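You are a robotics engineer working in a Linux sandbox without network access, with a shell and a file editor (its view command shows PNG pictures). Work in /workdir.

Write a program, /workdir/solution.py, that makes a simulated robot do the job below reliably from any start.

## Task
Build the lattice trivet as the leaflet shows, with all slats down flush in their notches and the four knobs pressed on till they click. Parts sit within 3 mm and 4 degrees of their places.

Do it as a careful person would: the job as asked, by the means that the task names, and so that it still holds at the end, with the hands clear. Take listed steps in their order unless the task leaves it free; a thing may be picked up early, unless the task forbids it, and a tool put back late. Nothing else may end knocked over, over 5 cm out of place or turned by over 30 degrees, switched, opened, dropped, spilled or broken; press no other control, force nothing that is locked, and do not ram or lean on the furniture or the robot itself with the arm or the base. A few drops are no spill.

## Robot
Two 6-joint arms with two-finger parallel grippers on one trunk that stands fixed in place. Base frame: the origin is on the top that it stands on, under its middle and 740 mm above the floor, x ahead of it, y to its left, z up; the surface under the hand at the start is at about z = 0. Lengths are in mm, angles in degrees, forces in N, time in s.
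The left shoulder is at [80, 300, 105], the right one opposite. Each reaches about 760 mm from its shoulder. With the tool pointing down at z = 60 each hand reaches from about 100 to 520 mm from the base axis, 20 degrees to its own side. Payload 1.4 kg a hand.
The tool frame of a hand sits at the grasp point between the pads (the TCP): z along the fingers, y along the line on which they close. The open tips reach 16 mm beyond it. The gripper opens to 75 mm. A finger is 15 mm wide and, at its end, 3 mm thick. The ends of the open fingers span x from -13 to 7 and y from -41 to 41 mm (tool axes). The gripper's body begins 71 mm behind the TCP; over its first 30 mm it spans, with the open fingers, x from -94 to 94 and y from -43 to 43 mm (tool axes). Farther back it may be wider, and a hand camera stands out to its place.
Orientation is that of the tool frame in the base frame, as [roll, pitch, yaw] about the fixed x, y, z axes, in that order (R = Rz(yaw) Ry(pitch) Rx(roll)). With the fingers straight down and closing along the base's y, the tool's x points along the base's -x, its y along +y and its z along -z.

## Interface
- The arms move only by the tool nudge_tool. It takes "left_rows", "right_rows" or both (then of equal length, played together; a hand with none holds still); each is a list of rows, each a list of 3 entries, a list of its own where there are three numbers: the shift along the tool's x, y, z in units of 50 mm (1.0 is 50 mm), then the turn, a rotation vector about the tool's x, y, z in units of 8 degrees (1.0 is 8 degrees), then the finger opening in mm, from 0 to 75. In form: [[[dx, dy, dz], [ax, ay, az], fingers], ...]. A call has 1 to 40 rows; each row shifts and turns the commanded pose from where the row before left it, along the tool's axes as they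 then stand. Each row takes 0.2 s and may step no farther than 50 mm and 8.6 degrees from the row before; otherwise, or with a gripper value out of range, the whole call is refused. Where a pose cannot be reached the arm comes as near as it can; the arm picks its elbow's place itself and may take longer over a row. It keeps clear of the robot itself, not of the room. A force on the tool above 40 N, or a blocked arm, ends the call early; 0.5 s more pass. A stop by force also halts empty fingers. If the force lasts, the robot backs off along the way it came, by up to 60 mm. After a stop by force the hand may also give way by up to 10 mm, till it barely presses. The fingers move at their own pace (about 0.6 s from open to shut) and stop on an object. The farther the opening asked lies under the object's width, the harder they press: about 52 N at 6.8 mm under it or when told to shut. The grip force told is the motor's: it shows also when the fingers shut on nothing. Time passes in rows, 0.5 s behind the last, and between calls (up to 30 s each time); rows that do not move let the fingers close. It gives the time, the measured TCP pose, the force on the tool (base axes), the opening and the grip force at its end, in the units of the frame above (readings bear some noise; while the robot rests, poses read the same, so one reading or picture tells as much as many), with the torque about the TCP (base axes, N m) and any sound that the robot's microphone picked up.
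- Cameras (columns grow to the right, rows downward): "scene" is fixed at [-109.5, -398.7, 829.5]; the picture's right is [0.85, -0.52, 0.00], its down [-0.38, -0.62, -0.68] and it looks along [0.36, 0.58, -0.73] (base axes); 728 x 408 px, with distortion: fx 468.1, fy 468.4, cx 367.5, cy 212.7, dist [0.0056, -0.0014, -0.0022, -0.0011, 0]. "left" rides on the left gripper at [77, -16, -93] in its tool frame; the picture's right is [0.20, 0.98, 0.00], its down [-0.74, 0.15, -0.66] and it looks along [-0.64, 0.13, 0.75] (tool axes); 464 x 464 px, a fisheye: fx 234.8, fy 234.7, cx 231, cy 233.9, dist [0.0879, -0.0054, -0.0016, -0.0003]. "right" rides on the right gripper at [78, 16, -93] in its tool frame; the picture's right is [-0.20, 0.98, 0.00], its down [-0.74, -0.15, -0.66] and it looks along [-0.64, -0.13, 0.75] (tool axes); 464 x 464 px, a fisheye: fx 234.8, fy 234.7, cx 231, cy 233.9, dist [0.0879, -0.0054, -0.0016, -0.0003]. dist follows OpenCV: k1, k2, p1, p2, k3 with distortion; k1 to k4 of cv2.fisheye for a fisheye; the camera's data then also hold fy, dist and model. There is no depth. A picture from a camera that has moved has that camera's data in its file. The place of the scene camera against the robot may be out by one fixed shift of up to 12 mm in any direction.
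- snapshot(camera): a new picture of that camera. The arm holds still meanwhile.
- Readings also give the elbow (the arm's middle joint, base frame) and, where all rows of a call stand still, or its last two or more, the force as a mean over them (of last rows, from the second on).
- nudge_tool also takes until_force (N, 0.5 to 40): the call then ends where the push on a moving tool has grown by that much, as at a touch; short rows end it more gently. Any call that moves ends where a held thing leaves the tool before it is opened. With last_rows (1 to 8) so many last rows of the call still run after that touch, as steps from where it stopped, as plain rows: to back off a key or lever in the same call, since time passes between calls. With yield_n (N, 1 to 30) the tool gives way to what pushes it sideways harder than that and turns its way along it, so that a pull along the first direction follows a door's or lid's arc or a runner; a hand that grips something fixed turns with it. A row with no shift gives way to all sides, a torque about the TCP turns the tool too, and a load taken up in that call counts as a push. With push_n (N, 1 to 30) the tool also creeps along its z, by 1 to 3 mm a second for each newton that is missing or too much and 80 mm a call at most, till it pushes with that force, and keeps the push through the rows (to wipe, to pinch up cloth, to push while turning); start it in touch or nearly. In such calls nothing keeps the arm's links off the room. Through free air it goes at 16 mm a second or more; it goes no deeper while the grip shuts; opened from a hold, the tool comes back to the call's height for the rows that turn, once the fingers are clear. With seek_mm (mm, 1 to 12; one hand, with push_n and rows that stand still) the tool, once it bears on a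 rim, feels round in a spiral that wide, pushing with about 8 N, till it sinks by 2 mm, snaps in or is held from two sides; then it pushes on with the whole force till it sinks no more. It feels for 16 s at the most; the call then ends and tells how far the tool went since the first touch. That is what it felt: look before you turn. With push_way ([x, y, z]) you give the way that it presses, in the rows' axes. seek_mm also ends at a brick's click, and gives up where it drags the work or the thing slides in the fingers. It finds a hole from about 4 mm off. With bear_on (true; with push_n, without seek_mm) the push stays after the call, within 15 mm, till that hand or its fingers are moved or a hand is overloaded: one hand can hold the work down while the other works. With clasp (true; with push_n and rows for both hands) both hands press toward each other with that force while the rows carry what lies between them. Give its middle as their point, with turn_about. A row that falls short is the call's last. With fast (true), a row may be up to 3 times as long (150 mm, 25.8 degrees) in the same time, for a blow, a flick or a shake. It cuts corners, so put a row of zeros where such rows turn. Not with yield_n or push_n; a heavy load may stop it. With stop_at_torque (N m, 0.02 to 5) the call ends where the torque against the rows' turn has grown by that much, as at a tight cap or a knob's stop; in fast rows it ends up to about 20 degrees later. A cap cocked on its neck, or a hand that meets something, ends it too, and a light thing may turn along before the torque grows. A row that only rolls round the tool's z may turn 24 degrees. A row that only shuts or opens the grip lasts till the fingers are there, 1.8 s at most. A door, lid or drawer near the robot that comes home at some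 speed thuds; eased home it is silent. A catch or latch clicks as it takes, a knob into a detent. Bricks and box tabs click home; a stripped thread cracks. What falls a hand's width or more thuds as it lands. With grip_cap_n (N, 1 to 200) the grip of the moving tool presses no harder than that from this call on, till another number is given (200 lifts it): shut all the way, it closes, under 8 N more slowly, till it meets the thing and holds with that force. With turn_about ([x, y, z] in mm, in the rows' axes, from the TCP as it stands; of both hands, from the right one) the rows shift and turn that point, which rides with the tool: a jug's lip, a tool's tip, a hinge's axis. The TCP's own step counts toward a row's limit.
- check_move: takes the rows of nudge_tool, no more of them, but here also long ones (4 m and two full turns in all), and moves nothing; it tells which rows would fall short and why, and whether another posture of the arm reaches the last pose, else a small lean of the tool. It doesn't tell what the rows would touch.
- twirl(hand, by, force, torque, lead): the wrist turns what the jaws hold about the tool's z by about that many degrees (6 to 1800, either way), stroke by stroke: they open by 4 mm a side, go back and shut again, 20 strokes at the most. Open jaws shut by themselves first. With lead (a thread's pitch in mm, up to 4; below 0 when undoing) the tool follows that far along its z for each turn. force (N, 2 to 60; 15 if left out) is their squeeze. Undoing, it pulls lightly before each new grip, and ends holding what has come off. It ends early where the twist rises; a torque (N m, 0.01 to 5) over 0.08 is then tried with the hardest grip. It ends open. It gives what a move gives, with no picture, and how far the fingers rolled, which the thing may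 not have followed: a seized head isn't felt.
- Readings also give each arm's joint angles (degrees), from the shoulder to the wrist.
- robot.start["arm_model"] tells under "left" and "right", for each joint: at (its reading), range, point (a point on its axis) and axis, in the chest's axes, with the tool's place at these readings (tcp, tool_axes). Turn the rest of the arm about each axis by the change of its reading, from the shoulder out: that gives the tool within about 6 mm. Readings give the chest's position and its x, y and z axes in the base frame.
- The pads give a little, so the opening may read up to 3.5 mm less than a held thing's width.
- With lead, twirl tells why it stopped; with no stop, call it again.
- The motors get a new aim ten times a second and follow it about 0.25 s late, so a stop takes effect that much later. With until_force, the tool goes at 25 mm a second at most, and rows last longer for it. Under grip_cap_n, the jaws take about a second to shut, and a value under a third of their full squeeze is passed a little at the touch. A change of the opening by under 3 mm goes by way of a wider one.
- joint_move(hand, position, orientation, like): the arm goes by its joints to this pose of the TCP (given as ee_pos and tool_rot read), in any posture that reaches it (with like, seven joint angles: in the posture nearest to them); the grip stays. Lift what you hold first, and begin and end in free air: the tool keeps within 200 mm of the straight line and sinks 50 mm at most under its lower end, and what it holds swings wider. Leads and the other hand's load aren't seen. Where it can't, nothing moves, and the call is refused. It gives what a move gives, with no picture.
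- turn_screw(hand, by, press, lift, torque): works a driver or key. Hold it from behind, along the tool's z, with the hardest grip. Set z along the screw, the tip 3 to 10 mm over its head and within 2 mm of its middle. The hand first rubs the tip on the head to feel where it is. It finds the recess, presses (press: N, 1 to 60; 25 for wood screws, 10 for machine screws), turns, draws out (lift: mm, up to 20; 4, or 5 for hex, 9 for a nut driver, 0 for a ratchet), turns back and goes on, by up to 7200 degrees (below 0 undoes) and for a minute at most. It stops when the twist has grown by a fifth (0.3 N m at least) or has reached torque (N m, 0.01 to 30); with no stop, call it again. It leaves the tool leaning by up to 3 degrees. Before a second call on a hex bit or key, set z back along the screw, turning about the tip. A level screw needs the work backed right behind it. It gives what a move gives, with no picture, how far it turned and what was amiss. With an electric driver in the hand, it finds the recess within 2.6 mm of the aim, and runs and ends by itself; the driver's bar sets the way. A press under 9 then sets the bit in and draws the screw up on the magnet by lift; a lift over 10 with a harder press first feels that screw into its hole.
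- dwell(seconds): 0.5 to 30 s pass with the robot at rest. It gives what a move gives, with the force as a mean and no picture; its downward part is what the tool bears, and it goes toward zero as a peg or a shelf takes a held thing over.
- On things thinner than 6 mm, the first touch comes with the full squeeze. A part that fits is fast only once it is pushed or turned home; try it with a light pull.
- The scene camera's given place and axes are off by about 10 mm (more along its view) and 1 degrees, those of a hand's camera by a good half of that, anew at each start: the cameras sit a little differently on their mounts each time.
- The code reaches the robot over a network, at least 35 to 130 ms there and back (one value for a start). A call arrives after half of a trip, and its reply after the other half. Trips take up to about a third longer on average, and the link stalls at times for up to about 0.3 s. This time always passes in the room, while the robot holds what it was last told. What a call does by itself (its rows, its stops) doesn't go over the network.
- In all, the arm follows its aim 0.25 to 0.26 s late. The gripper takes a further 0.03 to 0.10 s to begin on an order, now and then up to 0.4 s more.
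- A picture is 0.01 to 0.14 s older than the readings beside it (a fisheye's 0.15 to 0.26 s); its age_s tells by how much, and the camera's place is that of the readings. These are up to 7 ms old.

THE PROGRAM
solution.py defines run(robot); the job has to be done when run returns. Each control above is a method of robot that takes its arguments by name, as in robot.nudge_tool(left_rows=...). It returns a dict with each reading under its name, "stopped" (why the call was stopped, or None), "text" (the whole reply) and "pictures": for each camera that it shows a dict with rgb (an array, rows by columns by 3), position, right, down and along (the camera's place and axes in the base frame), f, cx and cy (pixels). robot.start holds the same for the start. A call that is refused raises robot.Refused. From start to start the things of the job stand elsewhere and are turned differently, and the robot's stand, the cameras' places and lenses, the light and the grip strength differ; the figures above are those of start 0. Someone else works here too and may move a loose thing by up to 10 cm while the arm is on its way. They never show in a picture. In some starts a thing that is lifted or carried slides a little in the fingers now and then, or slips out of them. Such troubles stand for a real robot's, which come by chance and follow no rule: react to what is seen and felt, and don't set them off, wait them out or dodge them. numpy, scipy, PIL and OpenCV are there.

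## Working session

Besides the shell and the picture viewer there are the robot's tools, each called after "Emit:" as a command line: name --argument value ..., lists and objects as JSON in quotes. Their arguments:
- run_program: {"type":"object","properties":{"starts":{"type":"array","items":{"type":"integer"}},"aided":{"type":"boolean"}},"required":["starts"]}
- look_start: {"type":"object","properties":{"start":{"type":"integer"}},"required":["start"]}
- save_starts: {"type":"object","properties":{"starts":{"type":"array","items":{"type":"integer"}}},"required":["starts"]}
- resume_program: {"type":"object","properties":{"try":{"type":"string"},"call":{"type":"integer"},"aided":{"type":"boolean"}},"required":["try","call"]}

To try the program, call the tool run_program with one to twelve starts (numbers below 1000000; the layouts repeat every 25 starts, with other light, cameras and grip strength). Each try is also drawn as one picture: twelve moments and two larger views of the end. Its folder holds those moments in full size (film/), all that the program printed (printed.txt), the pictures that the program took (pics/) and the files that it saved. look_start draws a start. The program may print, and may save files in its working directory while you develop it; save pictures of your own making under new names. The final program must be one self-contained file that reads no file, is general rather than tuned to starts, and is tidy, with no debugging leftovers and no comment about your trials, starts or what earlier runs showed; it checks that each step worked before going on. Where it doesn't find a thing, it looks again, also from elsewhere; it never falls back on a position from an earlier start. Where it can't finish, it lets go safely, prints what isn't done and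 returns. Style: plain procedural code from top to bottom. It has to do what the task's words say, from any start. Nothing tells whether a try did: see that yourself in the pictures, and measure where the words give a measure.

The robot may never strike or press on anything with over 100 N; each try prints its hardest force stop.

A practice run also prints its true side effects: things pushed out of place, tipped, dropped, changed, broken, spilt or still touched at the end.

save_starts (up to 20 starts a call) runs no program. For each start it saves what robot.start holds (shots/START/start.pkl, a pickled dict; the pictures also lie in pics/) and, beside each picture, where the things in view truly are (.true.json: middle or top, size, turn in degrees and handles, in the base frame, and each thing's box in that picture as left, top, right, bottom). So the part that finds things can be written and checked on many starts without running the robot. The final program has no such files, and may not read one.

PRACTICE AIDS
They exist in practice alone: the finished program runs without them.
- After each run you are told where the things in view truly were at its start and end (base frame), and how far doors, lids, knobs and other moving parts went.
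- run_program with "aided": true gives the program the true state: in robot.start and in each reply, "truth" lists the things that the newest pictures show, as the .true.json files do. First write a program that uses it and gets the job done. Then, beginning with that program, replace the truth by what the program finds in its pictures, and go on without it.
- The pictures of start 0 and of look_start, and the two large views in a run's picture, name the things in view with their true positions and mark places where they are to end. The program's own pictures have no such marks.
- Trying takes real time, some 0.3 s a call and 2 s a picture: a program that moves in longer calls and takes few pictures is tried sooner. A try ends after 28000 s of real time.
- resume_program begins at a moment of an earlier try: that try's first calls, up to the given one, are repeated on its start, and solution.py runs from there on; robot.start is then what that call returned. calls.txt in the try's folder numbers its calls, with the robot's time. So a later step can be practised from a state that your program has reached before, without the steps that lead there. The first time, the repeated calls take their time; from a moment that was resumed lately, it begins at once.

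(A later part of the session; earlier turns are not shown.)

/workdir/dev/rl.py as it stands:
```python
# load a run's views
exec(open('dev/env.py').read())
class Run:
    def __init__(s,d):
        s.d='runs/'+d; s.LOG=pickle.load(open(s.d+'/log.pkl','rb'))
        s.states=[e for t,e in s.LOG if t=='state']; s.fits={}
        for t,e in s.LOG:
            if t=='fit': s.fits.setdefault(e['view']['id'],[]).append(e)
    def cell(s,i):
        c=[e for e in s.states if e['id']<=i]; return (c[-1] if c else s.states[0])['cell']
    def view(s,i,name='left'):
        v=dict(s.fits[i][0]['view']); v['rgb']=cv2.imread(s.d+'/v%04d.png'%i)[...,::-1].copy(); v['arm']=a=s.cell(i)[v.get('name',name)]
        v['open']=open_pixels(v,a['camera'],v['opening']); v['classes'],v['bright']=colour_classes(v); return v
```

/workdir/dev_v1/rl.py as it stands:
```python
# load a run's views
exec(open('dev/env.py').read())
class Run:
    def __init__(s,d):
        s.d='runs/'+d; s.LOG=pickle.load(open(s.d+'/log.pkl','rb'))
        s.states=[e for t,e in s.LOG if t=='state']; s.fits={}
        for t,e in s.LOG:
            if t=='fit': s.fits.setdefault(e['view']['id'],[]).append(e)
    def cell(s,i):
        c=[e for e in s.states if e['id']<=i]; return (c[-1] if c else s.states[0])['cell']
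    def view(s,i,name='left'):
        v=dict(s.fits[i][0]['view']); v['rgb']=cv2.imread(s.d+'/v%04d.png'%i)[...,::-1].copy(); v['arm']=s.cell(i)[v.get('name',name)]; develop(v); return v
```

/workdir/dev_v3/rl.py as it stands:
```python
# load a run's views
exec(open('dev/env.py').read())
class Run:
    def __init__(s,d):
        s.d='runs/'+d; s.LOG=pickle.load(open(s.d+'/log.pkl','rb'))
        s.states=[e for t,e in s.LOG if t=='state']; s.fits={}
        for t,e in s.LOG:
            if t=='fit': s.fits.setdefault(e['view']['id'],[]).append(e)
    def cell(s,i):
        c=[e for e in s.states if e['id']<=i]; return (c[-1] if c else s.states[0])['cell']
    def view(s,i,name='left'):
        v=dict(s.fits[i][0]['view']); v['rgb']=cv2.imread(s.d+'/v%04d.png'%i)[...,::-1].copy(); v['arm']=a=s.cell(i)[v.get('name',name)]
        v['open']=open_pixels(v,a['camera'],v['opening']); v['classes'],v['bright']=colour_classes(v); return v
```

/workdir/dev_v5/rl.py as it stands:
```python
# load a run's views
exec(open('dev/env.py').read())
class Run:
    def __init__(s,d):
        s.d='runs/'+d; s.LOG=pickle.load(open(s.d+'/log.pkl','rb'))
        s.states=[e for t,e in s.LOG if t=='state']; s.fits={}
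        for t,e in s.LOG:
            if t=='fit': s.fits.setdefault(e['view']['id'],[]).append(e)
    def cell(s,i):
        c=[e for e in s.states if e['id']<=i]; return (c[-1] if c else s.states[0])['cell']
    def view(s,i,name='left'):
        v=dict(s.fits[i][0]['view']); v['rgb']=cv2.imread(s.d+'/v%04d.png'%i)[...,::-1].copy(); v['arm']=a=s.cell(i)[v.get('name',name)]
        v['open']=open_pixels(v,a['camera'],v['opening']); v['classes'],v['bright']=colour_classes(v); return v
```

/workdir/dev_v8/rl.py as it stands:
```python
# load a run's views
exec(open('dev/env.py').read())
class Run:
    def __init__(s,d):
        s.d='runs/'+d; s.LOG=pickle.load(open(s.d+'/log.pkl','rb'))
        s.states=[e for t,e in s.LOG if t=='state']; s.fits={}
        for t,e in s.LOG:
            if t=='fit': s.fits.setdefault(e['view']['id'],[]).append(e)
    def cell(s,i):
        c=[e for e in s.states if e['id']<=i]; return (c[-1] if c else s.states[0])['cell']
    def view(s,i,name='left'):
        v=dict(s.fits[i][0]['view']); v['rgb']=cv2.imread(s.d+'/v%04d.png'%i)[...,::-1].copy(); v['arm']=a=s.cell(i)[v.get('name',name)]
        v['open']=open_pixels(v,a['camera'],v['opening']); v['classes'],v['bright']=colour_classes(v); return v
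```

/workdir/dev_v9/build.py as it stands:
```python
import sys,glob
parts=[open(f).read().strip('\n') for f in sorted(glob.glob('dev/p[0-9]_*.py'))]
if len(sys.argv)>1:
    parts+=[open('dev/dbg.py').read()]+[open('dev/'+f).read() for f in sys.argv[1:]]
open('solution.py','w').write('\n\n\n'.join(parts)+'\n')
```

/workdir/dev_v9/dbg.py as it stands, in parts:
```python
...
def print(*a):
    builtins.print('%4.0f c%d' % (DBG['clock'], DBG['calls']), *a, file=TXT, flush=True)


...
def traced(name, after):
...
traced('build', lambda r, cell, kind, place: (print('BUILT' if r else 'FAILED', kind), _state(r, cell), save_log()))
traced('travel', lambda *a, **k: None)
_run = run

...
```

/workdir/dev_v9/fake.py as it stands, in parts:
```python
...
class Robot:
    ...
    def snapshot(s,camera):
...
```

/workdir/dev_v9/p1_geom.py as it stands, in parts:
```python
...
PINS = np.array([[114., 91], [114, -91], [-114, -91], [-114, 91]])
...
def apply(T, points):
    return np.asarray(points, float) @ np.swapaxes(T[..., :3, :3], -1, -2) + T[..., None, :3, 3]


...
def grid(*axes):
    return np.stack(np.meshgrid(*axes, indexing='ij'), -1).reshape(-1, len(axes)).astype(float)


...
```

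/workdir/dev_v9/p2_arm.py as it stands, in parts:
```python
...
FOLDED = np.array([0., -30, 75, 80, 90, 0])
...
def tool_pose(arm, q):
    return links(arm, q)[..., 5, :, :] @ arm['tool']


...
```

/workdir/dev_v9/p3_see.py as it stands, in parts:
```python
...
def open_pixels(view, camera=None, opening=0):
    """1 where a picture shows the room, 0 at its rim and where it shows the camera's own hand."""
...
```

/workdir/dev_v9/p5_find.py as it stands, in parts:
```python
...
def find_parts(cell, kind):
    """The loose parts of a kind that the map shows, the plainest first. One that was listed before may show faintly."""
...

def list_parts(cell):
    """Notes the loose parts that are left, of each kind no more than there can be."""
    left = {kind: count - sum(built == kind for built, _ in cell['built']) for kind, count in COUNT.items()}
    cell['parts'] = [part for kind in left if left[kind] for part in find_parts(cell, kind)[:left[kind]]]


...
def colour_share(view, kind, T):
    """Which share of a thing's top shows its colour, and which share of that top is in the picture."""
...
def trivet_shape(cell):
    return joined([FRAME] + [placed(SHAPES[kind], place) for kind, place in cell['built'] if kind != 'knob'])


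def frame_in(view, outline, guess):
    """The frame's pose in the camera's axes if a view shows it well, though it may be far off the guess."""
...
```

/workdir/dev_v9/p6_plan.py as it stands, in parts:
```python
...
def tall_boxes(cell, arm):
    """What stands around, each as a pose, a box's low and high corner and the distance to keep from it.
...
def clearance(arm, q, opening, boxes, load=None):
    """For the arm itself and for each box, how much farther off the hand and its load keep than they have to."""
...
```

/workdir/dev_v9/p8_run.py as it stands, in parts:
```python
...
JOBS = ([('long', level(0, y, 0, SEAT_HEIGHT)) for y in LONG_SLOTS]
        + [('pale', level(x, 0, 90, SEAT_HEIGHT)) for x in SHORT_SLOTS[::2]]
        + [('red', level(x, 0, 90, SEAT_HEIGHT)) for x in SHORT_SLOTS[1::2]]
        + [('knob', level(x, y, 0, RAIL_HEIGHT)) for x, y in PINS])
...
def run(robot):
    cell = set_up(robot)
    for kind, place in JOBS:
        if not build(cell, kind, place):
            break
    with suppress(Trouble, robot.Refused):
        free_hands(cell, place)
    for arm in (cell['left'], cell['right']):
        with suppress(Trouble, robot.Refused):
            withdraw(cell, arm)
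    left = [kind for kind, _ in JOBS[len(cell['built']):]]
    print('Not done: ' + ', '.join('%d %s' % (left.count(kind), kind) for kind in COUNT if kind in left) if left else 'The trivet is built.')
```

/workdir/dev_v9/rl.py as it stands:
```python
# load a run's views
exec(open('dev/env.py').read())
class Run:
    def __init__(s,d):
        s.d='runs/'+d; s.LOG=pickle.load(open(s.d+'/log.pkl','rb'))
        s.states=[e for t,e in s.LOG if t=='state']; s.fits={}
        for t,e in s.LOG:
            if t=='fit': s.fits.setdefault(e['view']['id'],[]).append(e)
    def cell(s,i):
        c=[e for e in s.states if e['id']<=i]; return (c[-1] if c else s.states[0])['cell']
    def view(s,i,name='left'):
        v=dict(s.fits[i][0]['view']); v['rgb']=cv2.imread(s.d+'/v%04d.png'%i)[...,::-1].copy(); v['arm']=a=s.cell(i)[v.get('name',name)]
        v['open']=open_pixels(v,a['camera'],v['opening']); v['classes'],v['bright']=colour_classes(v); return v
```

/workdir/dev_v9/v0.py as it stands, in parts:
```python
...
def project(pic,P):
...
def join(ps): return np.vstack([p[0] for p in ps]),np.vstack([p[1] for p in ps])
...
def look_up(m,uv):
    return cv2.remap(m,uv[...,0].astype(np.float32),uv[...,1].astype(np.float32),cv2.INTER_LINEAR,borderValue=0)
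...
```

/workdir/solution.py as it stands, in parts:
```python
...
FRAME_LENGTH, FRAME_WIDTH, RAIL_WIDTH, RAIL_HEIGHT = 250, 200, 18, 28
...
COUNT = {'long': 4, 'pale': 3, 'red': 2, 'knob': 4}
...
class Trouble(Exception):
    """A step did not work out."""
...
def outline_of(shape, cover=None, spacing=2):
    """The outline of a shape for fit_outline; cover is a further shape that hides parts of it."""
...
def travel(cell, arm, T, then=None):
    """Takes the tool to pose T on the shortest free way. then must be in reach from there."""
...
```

View /workdir/dev/a.png

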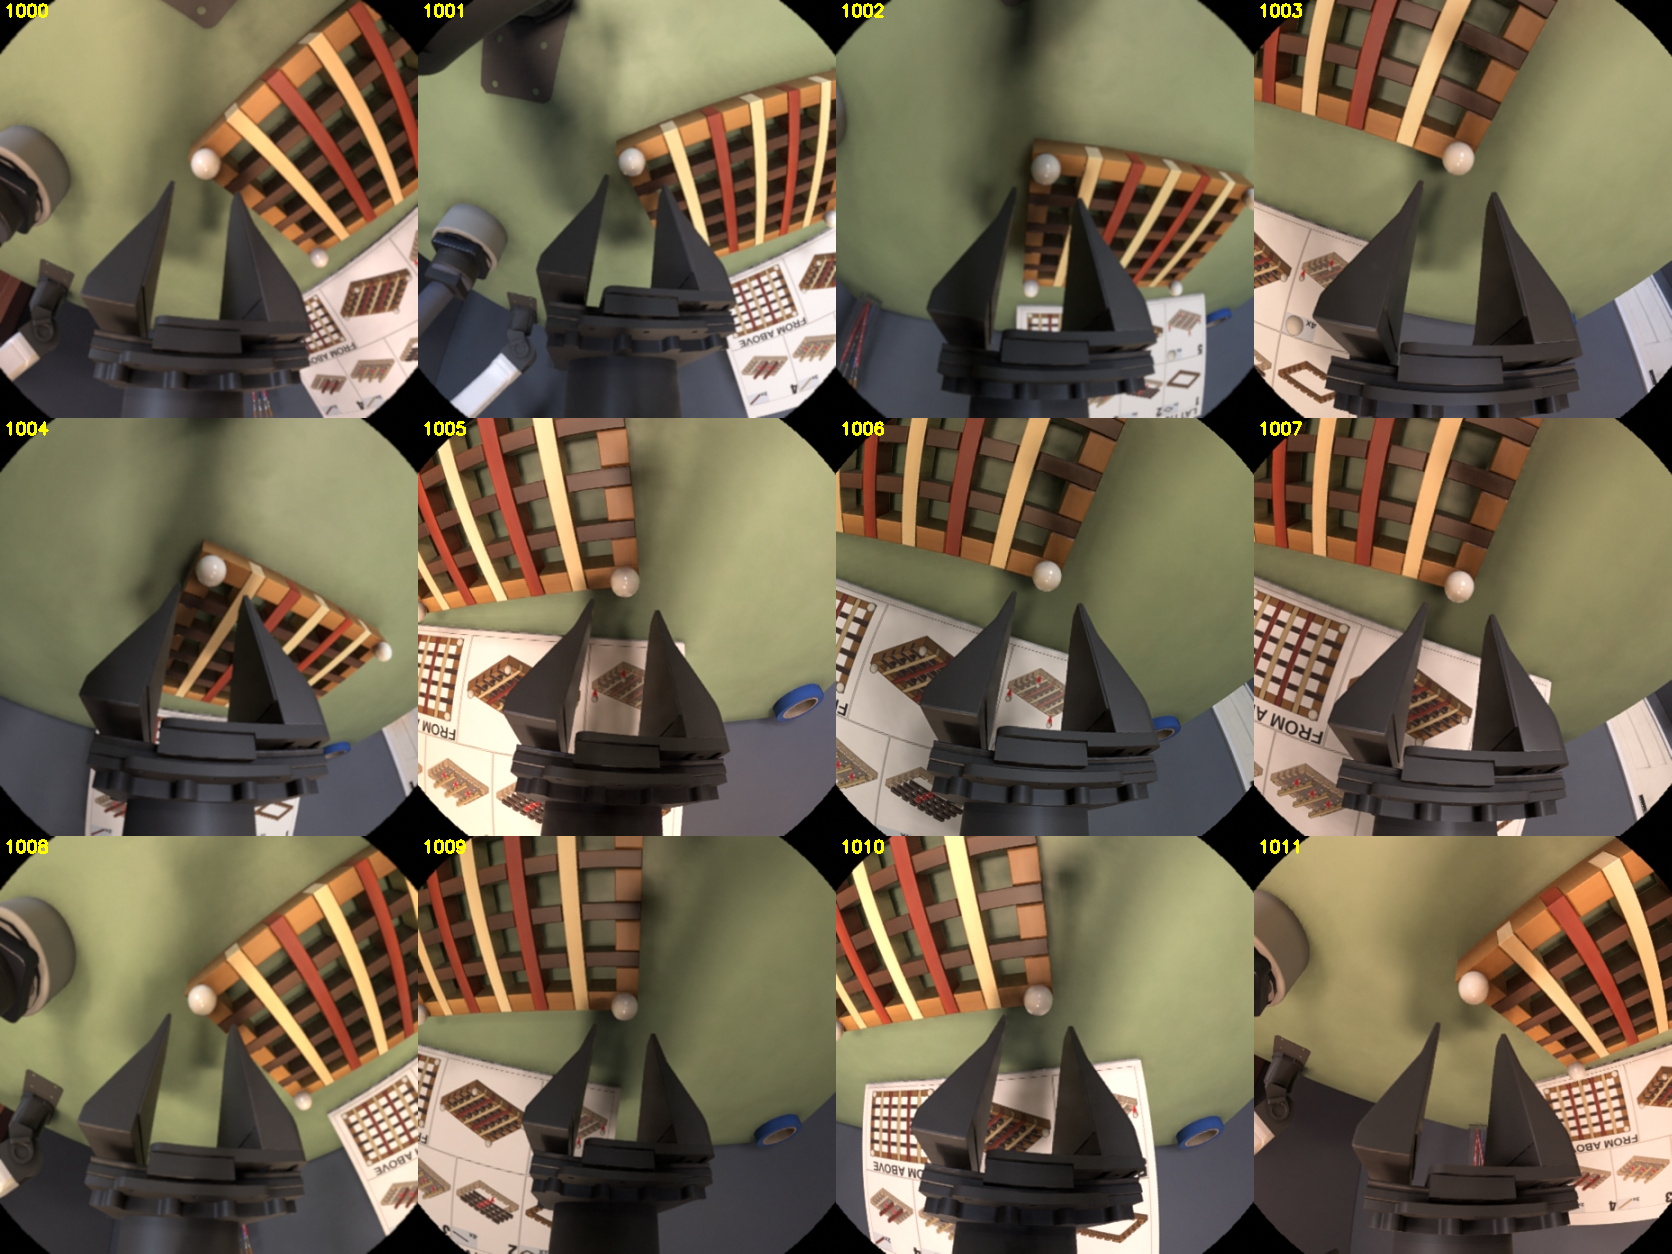

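```bash
cd /workdir; grep -c "PRESSED False" runs/02[01]_start*/log.txt | tr '\n' ' '; echo; cat > /tmp/t63.py <<'EOF'
exec(open('dev/rl.py').read())
import glob
done=set()
for d in sorted(glob.glob('runs/02[0-4]_start*')):
    n=int(d.split('start')[1])%25
    if n in done: continue
    done.add(n)
    R=Run(d.split('/')[1]); cell=R.states[0]['cell']; arm=cell['left']; arm['shift']=0
    pic=[e for t,e in R.LOG if t=='start'][0]['s']['pictures']['left']
    if n==min(done) and len(done)==1: print(arm['range'].T, tool_pose(arm,FOLDED))
    room=cv2.distanceTransform(open_pixels(pic,arm['camera'],75).astype(np.uint8),cv2.DIST_L2,3)
    g=grid(np.arange(-60,61,15),[-30,-15,0,15],[60,75,90],[70,85],[50,70,90,110,130],[-110,-70,-35,0,35,70,110])
    T=tool_pose(arm,g)
    px=project(pic,apply(inv(T@arm['camera'])@cell['frame'],np.c_[PINS,[40]*4]))
    s=look_up(room,px).min(1)
    c=clearance(arm,g,75,tall_boxes(cell,arm)).min(-1)
    out=[]
    for h in (180,250,300):
        ok=(T[:,2,3]>h)&(c>25); i=np.argmax(s*ok); out.append('%s z%d s%d'%(g[i].astype(int),T[i,2,3],s[i]*ok[i]))
    print(n,*out)
EOF
export OMP_NUM_THREADS=1 OPENBLAS_NUM_THREADS=1; python3 /tmp/t63.py
```

```text
runs/020_start28/log.txt:0 runs/020_start30/log.txt:0 runs/020_start32/log.txt:3 runs/020_start33/log.txt:0 runs/020_start34/log.txt:0 runs/020_start36/log.txt:0 runs/020_start37/log.txt:0 runs/020_start39/log.txt:2 runs/020_start41/log.txt:0 runs/020_start42/log.txt:0 runs/020_start43/log.txt:0 runs/020_start44/log.txt:0 runs/021_start100/log.txt:0 runs/021_start101/log.txt:3 runs/021_start102/log.txt:0 runs/021_start104/log.txt:0 runs/021_start106/log.txt:0 runs/021_start113/log.txt:1 runs/021_start115/log.txt:0 runs/021_start120/log.txt:0 runs/021_start121/log.txt:0 runs/021_start122/log.txt:0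 runs/021_start123/log.txt:0 runs/021_start135/log.txt:0 
[[-147.6  -87.6    2.4  -87.6    2.4 -117.6]
 [ 172.6  117.6  174.6   87.6  177.6  117.6]] [[ -0.57   0.     0.82 250.41]
 [  0.     1.     0.   299.9 ]
 [ -0.82   0.    -0.57 375.37]
 [  0.     0.     0.     1.  ]]
3 [ 45 -30  90  85  90  70] z302 s20 [ 45 -30  90  85  90  70] z302 s20 [ 45 -30  90  85  90  70] z302 s20
5 [ 30 -30  90  85  70  35] z305 s42 [ 30 -30  90  85  70  35] z305 s42 [ 30 -30  90  85  70  35] z305 s42
7 [  60    0   90   85  110 -110] z215 s28 [  60  -15   90   85  110 -110] z283 s15 [ 45 -30  90  85  90  70] z302 s13
8 [ 45 -15  90  85  90  35] z243 s31 [  0 -15  90  85  70  70] z273 s27 [  0 -30  90  85  70  70] z322 s26
9 [  30  -15   90   85   90 -110] z260 s37 [  30  -15   90   85   90 -110] z260 s37 [ 30 -30  90  85  70  35] z305 s27
11 [-15   0  90  85  70  70] z212 s26 [-15 -15  90  85  70  70] z273 s22 [ 30 -30  90  85 110 110] z316 s17
12 [-15   0  90  85  70  70] z212 s15 [ 45 -30  90  85  90  70] z302 s9 [ 45 -30  90  85  90  70] z302 s9
14 [  60  -15   90   85  110 -110] z283 s28 [  60  -15   90   85  110 -110] z283 s28 [  60  -30   90   85  110 -110] z339 s15
16 [-30  15  90  85  50  70] z184 s48 [ 15 -30  90  85  90 110] z319 s48 [ 15 -30  90  85  90 110] z319 s48
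17 [ 45   0  90  85 110 110] z186 s24 [-15 -15  90  85  70  70] z272 s15 [ 60 -30  90  85  90  70] z302 s15
18 [60  0 90 85 90 35] z186 s37 [  45  -15   90   85   90 -110] z260 s36 [ 30 -30  90  85  90 110] z319 s28
19 [ 45 -30  90  85  90  35] z290 s43 [ 45 -30  90  85  90  35] z290 s43 [  0 -30  90  85  70  70] z322 s34
0 [ 0  0 90 85 70 70] z212 s25 [ 15 -30  75  85  70  70] z399 s17 [ 15 -30  75  85  70  70] z399 s17
1 [ 15 -15  90  85  90 110] z260 s44 [ 15 -15  90  85  90 110] z260 s44 [ 15 -30  90  85  90 110] z319 s38
2 [-15 -30  90  85  70 110] z339 s49 [-15 -30  90  85  70 110] z339 s49 [-15 -30  90  85  70 110] z339 s49
4 [-15   0  75  85  70 110] z292 s53 [-15   0  75  85  70 110] z292 s53 [ 15 -30  90  85  90 110] z319 s44
6 [ 30 -30  90  85  90  35] z290 s33 [ 30 -30  90  85  90  35] z290 s33 [-15 -30  90  85  70  70] z322 s28
13 [-15 -15  90  85  70 110] z283 s52 [-15 -15  90  85  70 110] z283 s52 [-15 -30  90  85  70 110] z339 s41
15 [15  0 90 85 70 70] z212 s31 [  45  -15   90   85   90 -110] z260 s30 [  60  -30   90   85  110 -110] z339 s17
20 [-15 -30  90  85  70 110] z339 s59 [-15 -30  90  85  70 110] z339 s59 [-15 -30  90  85  70 110] z339 s59
21 [ 60 -15  90  85  90  35] z243 s40 [ 45 -30  90  85  90  35] z290 s40 [  60  -30   90   85  110 -110] z339 s36
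22 [ 15 -15  90  85  90 110] z260 s47 [ 15 -15  90  85  90 110] z260 s47 [ 15 -30  90  85  90 110] z319 s46
23 [ 15 -15  90  85  90 110] z260 s48 [ 15 -15  90  85  90 110] z260 s48 [ 15 -30  90  85  90 110] z320 s44
10 [  45  -15   90   85   90 -110] z260 s38 [  45  -15   90   85   90 -110] z260 s38 [  45  -30   90   85   90 -110] z319 s25
24 [-30  15  90  85  50  70] z185 s52 [ 15 -30  90  85  90 110] z319 s52 [ 15 -30  90  85  90 110] z319 s52
```

```bash
cd /workdir; cat > /tmp/e2.py <<'EOF'
import sys; sys.path.insert(0,'/workdir/dev'); from ed import *
open('dev/p7_steps.py','a').write('''

def review(cell):
    """Looks at the whole trivet from high up and strikes off the parts that do not show at their places."""
    arm = cell['left']
    arm['opening'], lens = 75, arm['robot'].start['pictures']['left']
    margin = cv2.distanceTransform(open_pixels(lens, arm['camera'], 75).astype(np.uint8), cv2.DIST_L2, 3)
    q = grid(np.arange(-15, 61, 15), [-30], [90], [80], [70, 90, 110], np.linspace(-105, 105, 7))
    corners = apply(inv(tool_pose(arm, q) @ arm['camera']) @ cell['frame'], np.column_stack([PINS, [RAIL_HEIGHT] * 4]))
    free = clearance(arm, q, 75, tall_boxes(cell, arm)).min(-1) > 25
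    travel(cell, arm, tool_pose(arm, q[np.argmax(np.where(free, look_up(margin, project(lens, corners)).min(1), -1))]))
    view = snapshot(arm)
    T = frame_in(view, outline_of(trivet_shape(cell), spacing=3), cell['frame'])
    if T is None:
        raise Trouble('the trivet does not show well from above')
    shares = [colour_share(view, kind, T @ place) for kind, place in cell['built']]
    cell['built'] = [job for job, (colour, seen) in zip(cell['built'], shares) if colour > .15 or seen < .5]
''')
sub('p8_run.py',("""    left = [kind for kind, _ in JOBS[len(cell['built']):]]
    print('Not done: ' + ', '.join('%d %s' % (left.count(kind), kind) for kind in COUNT if kind in left) if left else 'The trivet is built.')
""","""    with suppress(Trouble, robot.Refused):
        review(cell)
    missing = ['%d %s' % (count, kind) for kind, count in parts_left(cell).items() if count]
    print('Not done, parts not in place: ' + ', '.join(missing) if missing else 'The trivet is built.')
"""))
sub('p5_find.py',('''def list_parts(cell):
    """Notes the loose parts that are left, of each kind no more than there can be."""
    left = {kind: count - sum(built == kind for built, _ in cell['built']) for kind, count in COUNT.items()}
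    cell['parts'] = [part for kind in left if left[kind] for part in find_parts(cell, kind)[:left[kind]]]
''','''def parts_left(cell):
    return {kind: count - sum(built == kind for built, _ in cell['built']) for kind, count in COUNT.items()}


def list_parts(cell):
    """Notes the loose parts that are left, of each kind no more than there can be."""
    cell['parts'] = [part for kind, count in parts_left(cell).items() if count for part in find_parts(cell, kind)[:count]]
'''))
sub('dbg.py',("traced('travel', lambda *a, **k: None)","traced('travel', lambda *a, **k: None)\ntraced('review', lambda r, cell: print('REVIEWED', len(cell['built'])))"))
EOF
python3 /tmp/e2.py; python3 dev/build.py x_all.py; grep -n "^def review" solution.py; cat dev/fake.py | tail -30
```

```text
1702:def review(cell):
                if d.size==0: continue
                A,B=(lo-e)/d,(hi-e)/d; en=np.minimum(A,B); ex=np.maximum(A,B); t=np.maximum(np.maximum(en[...,0],en[...,1]),en[...,2])
                put(w,t,t<np.minimum(np.minimum(ex[...,0],ex[...,1]),ex[...,2]),(-np.sign(d)*(en==t[...,None]))@T[:3,:3].T,col,held)
        boxes(s.frame,FRAME['boxes'],RGB['frame']); boxes(LAY['leaflet']@SHEET,[[[0,-210,0],[2,210,297]]],RGB['knob']*1.2)
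        for p in s.parts:
            if p['kind']!='knob': boxes(p['pose'],SHAPES[p['kind']]['boxes'],RGB[p['kind']],p is a['held']); continue
            w=window(p['pose'],[-11,-11,0],[11,11,22]); M=p['pose'][:3,:3]/KNOB_AXES; c=(apply(p['pose'],[KNOB_MIDDLE])[0]-eye)@M; d=D[w]@M; A=(d*d).sum(-1); b=d@c; disc=b*b-A*(c@c-1); t=(b-np.sqrt(disc.clip(0)))/A
            put(w,t,disc>0,(d*t[...,None]-c)@p['pose'][:3,:3].T*.5+[0,0,.5],RGB['knob'],p is a['held'])
        im2=im.copy()
        for side in(-1,1):
            f,b=finger_lines(a['width'],side); m=np.zeros((464*4,464*4),np.uint8)
            for i in range(5):
                c=np.vstack([f[i:i+2],b[i:i+2],f[i:i+2]*[1,0,1]+[0,side*a['width']/2,0]])
                cv2.fillPoly(m,[cv2.convexHull(np.round((project(view,apply(inv(a['camera']),c))+.5)*4-.5).astype(np.int32))],255)
            m=cv2.resize(m,(464,464),interpolation=cv2.INTER_AREA)[...,None]/255; im2=im2*(1-m)+m*25
        im2[isheld]=im[isheld]; pic['rgb']=np.clip(blurred(im2,.7)+rg.normal(0,1.5,im.shape),0,255).astype(np.uint8); s.clock+=.15
        return {'pictures':{camera:pic},'text':'','stopped':None}
R=Robot(); t=time.time()
def _true_err(kind,T,view):
    a=R.arms[view['arm']['name']]; Tt=a['tp']@a['camera']@inv(view['pose'])@T
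    c=[gap(inv(p['pose']@h)@Tt) for p in R.parts if p['kind']==kind for h in (np.eye(4),HALF_TURN)]
    m=min(c,key=lambda m:norm(m)); return m*([1]*3+[kind!='knob']*3)
traced('measure',lambda r,view,kind,*a: r is not None and print('  TRUE measure',_true_err(kind,r['pose'],view)))
traced('see_load',lambda r,view: print('  TRUE load',_true_err(view['arm']['load']['kind'],r,view)))
traced('see_placed',lambda r,cell,view,kind,place: r is not None and print('  TRUE placed',_true_err(kind,r[0],view)))
traced('survey',lambda r,cell,arm: print('  TRUE errors',R.arms[arm['name']]['errors'],'camera err',gap(arm['camera'],R.arms[arm['name']]['camera']),'frame err',gap(cell['frame'],R.frame)))
if os.environ.get('JOBS'): JOBS_ALL=JOBS; _run=lambda robot:[build(c,*j) for c in [set_up(robot)] for j in eval(os.environ['JOBS'])]
run(R)
ok=[p['inside'] and norm(R.place_of(p,p['pose'])[1][:3])<2 for p in R.parts]
builtins.print('layout',n,faults,'done %d/13'%sum(ok),'clock %.0f pics %d cpu %.0f'%(R.clock,R.pics,time.time()-t),'|',os.popen("grep -h 'FAKE [hosdmf]\\|part: \\|Error' log.txt | cut -c1-90 | head -8 | tr '\\n' ';'").read())
```

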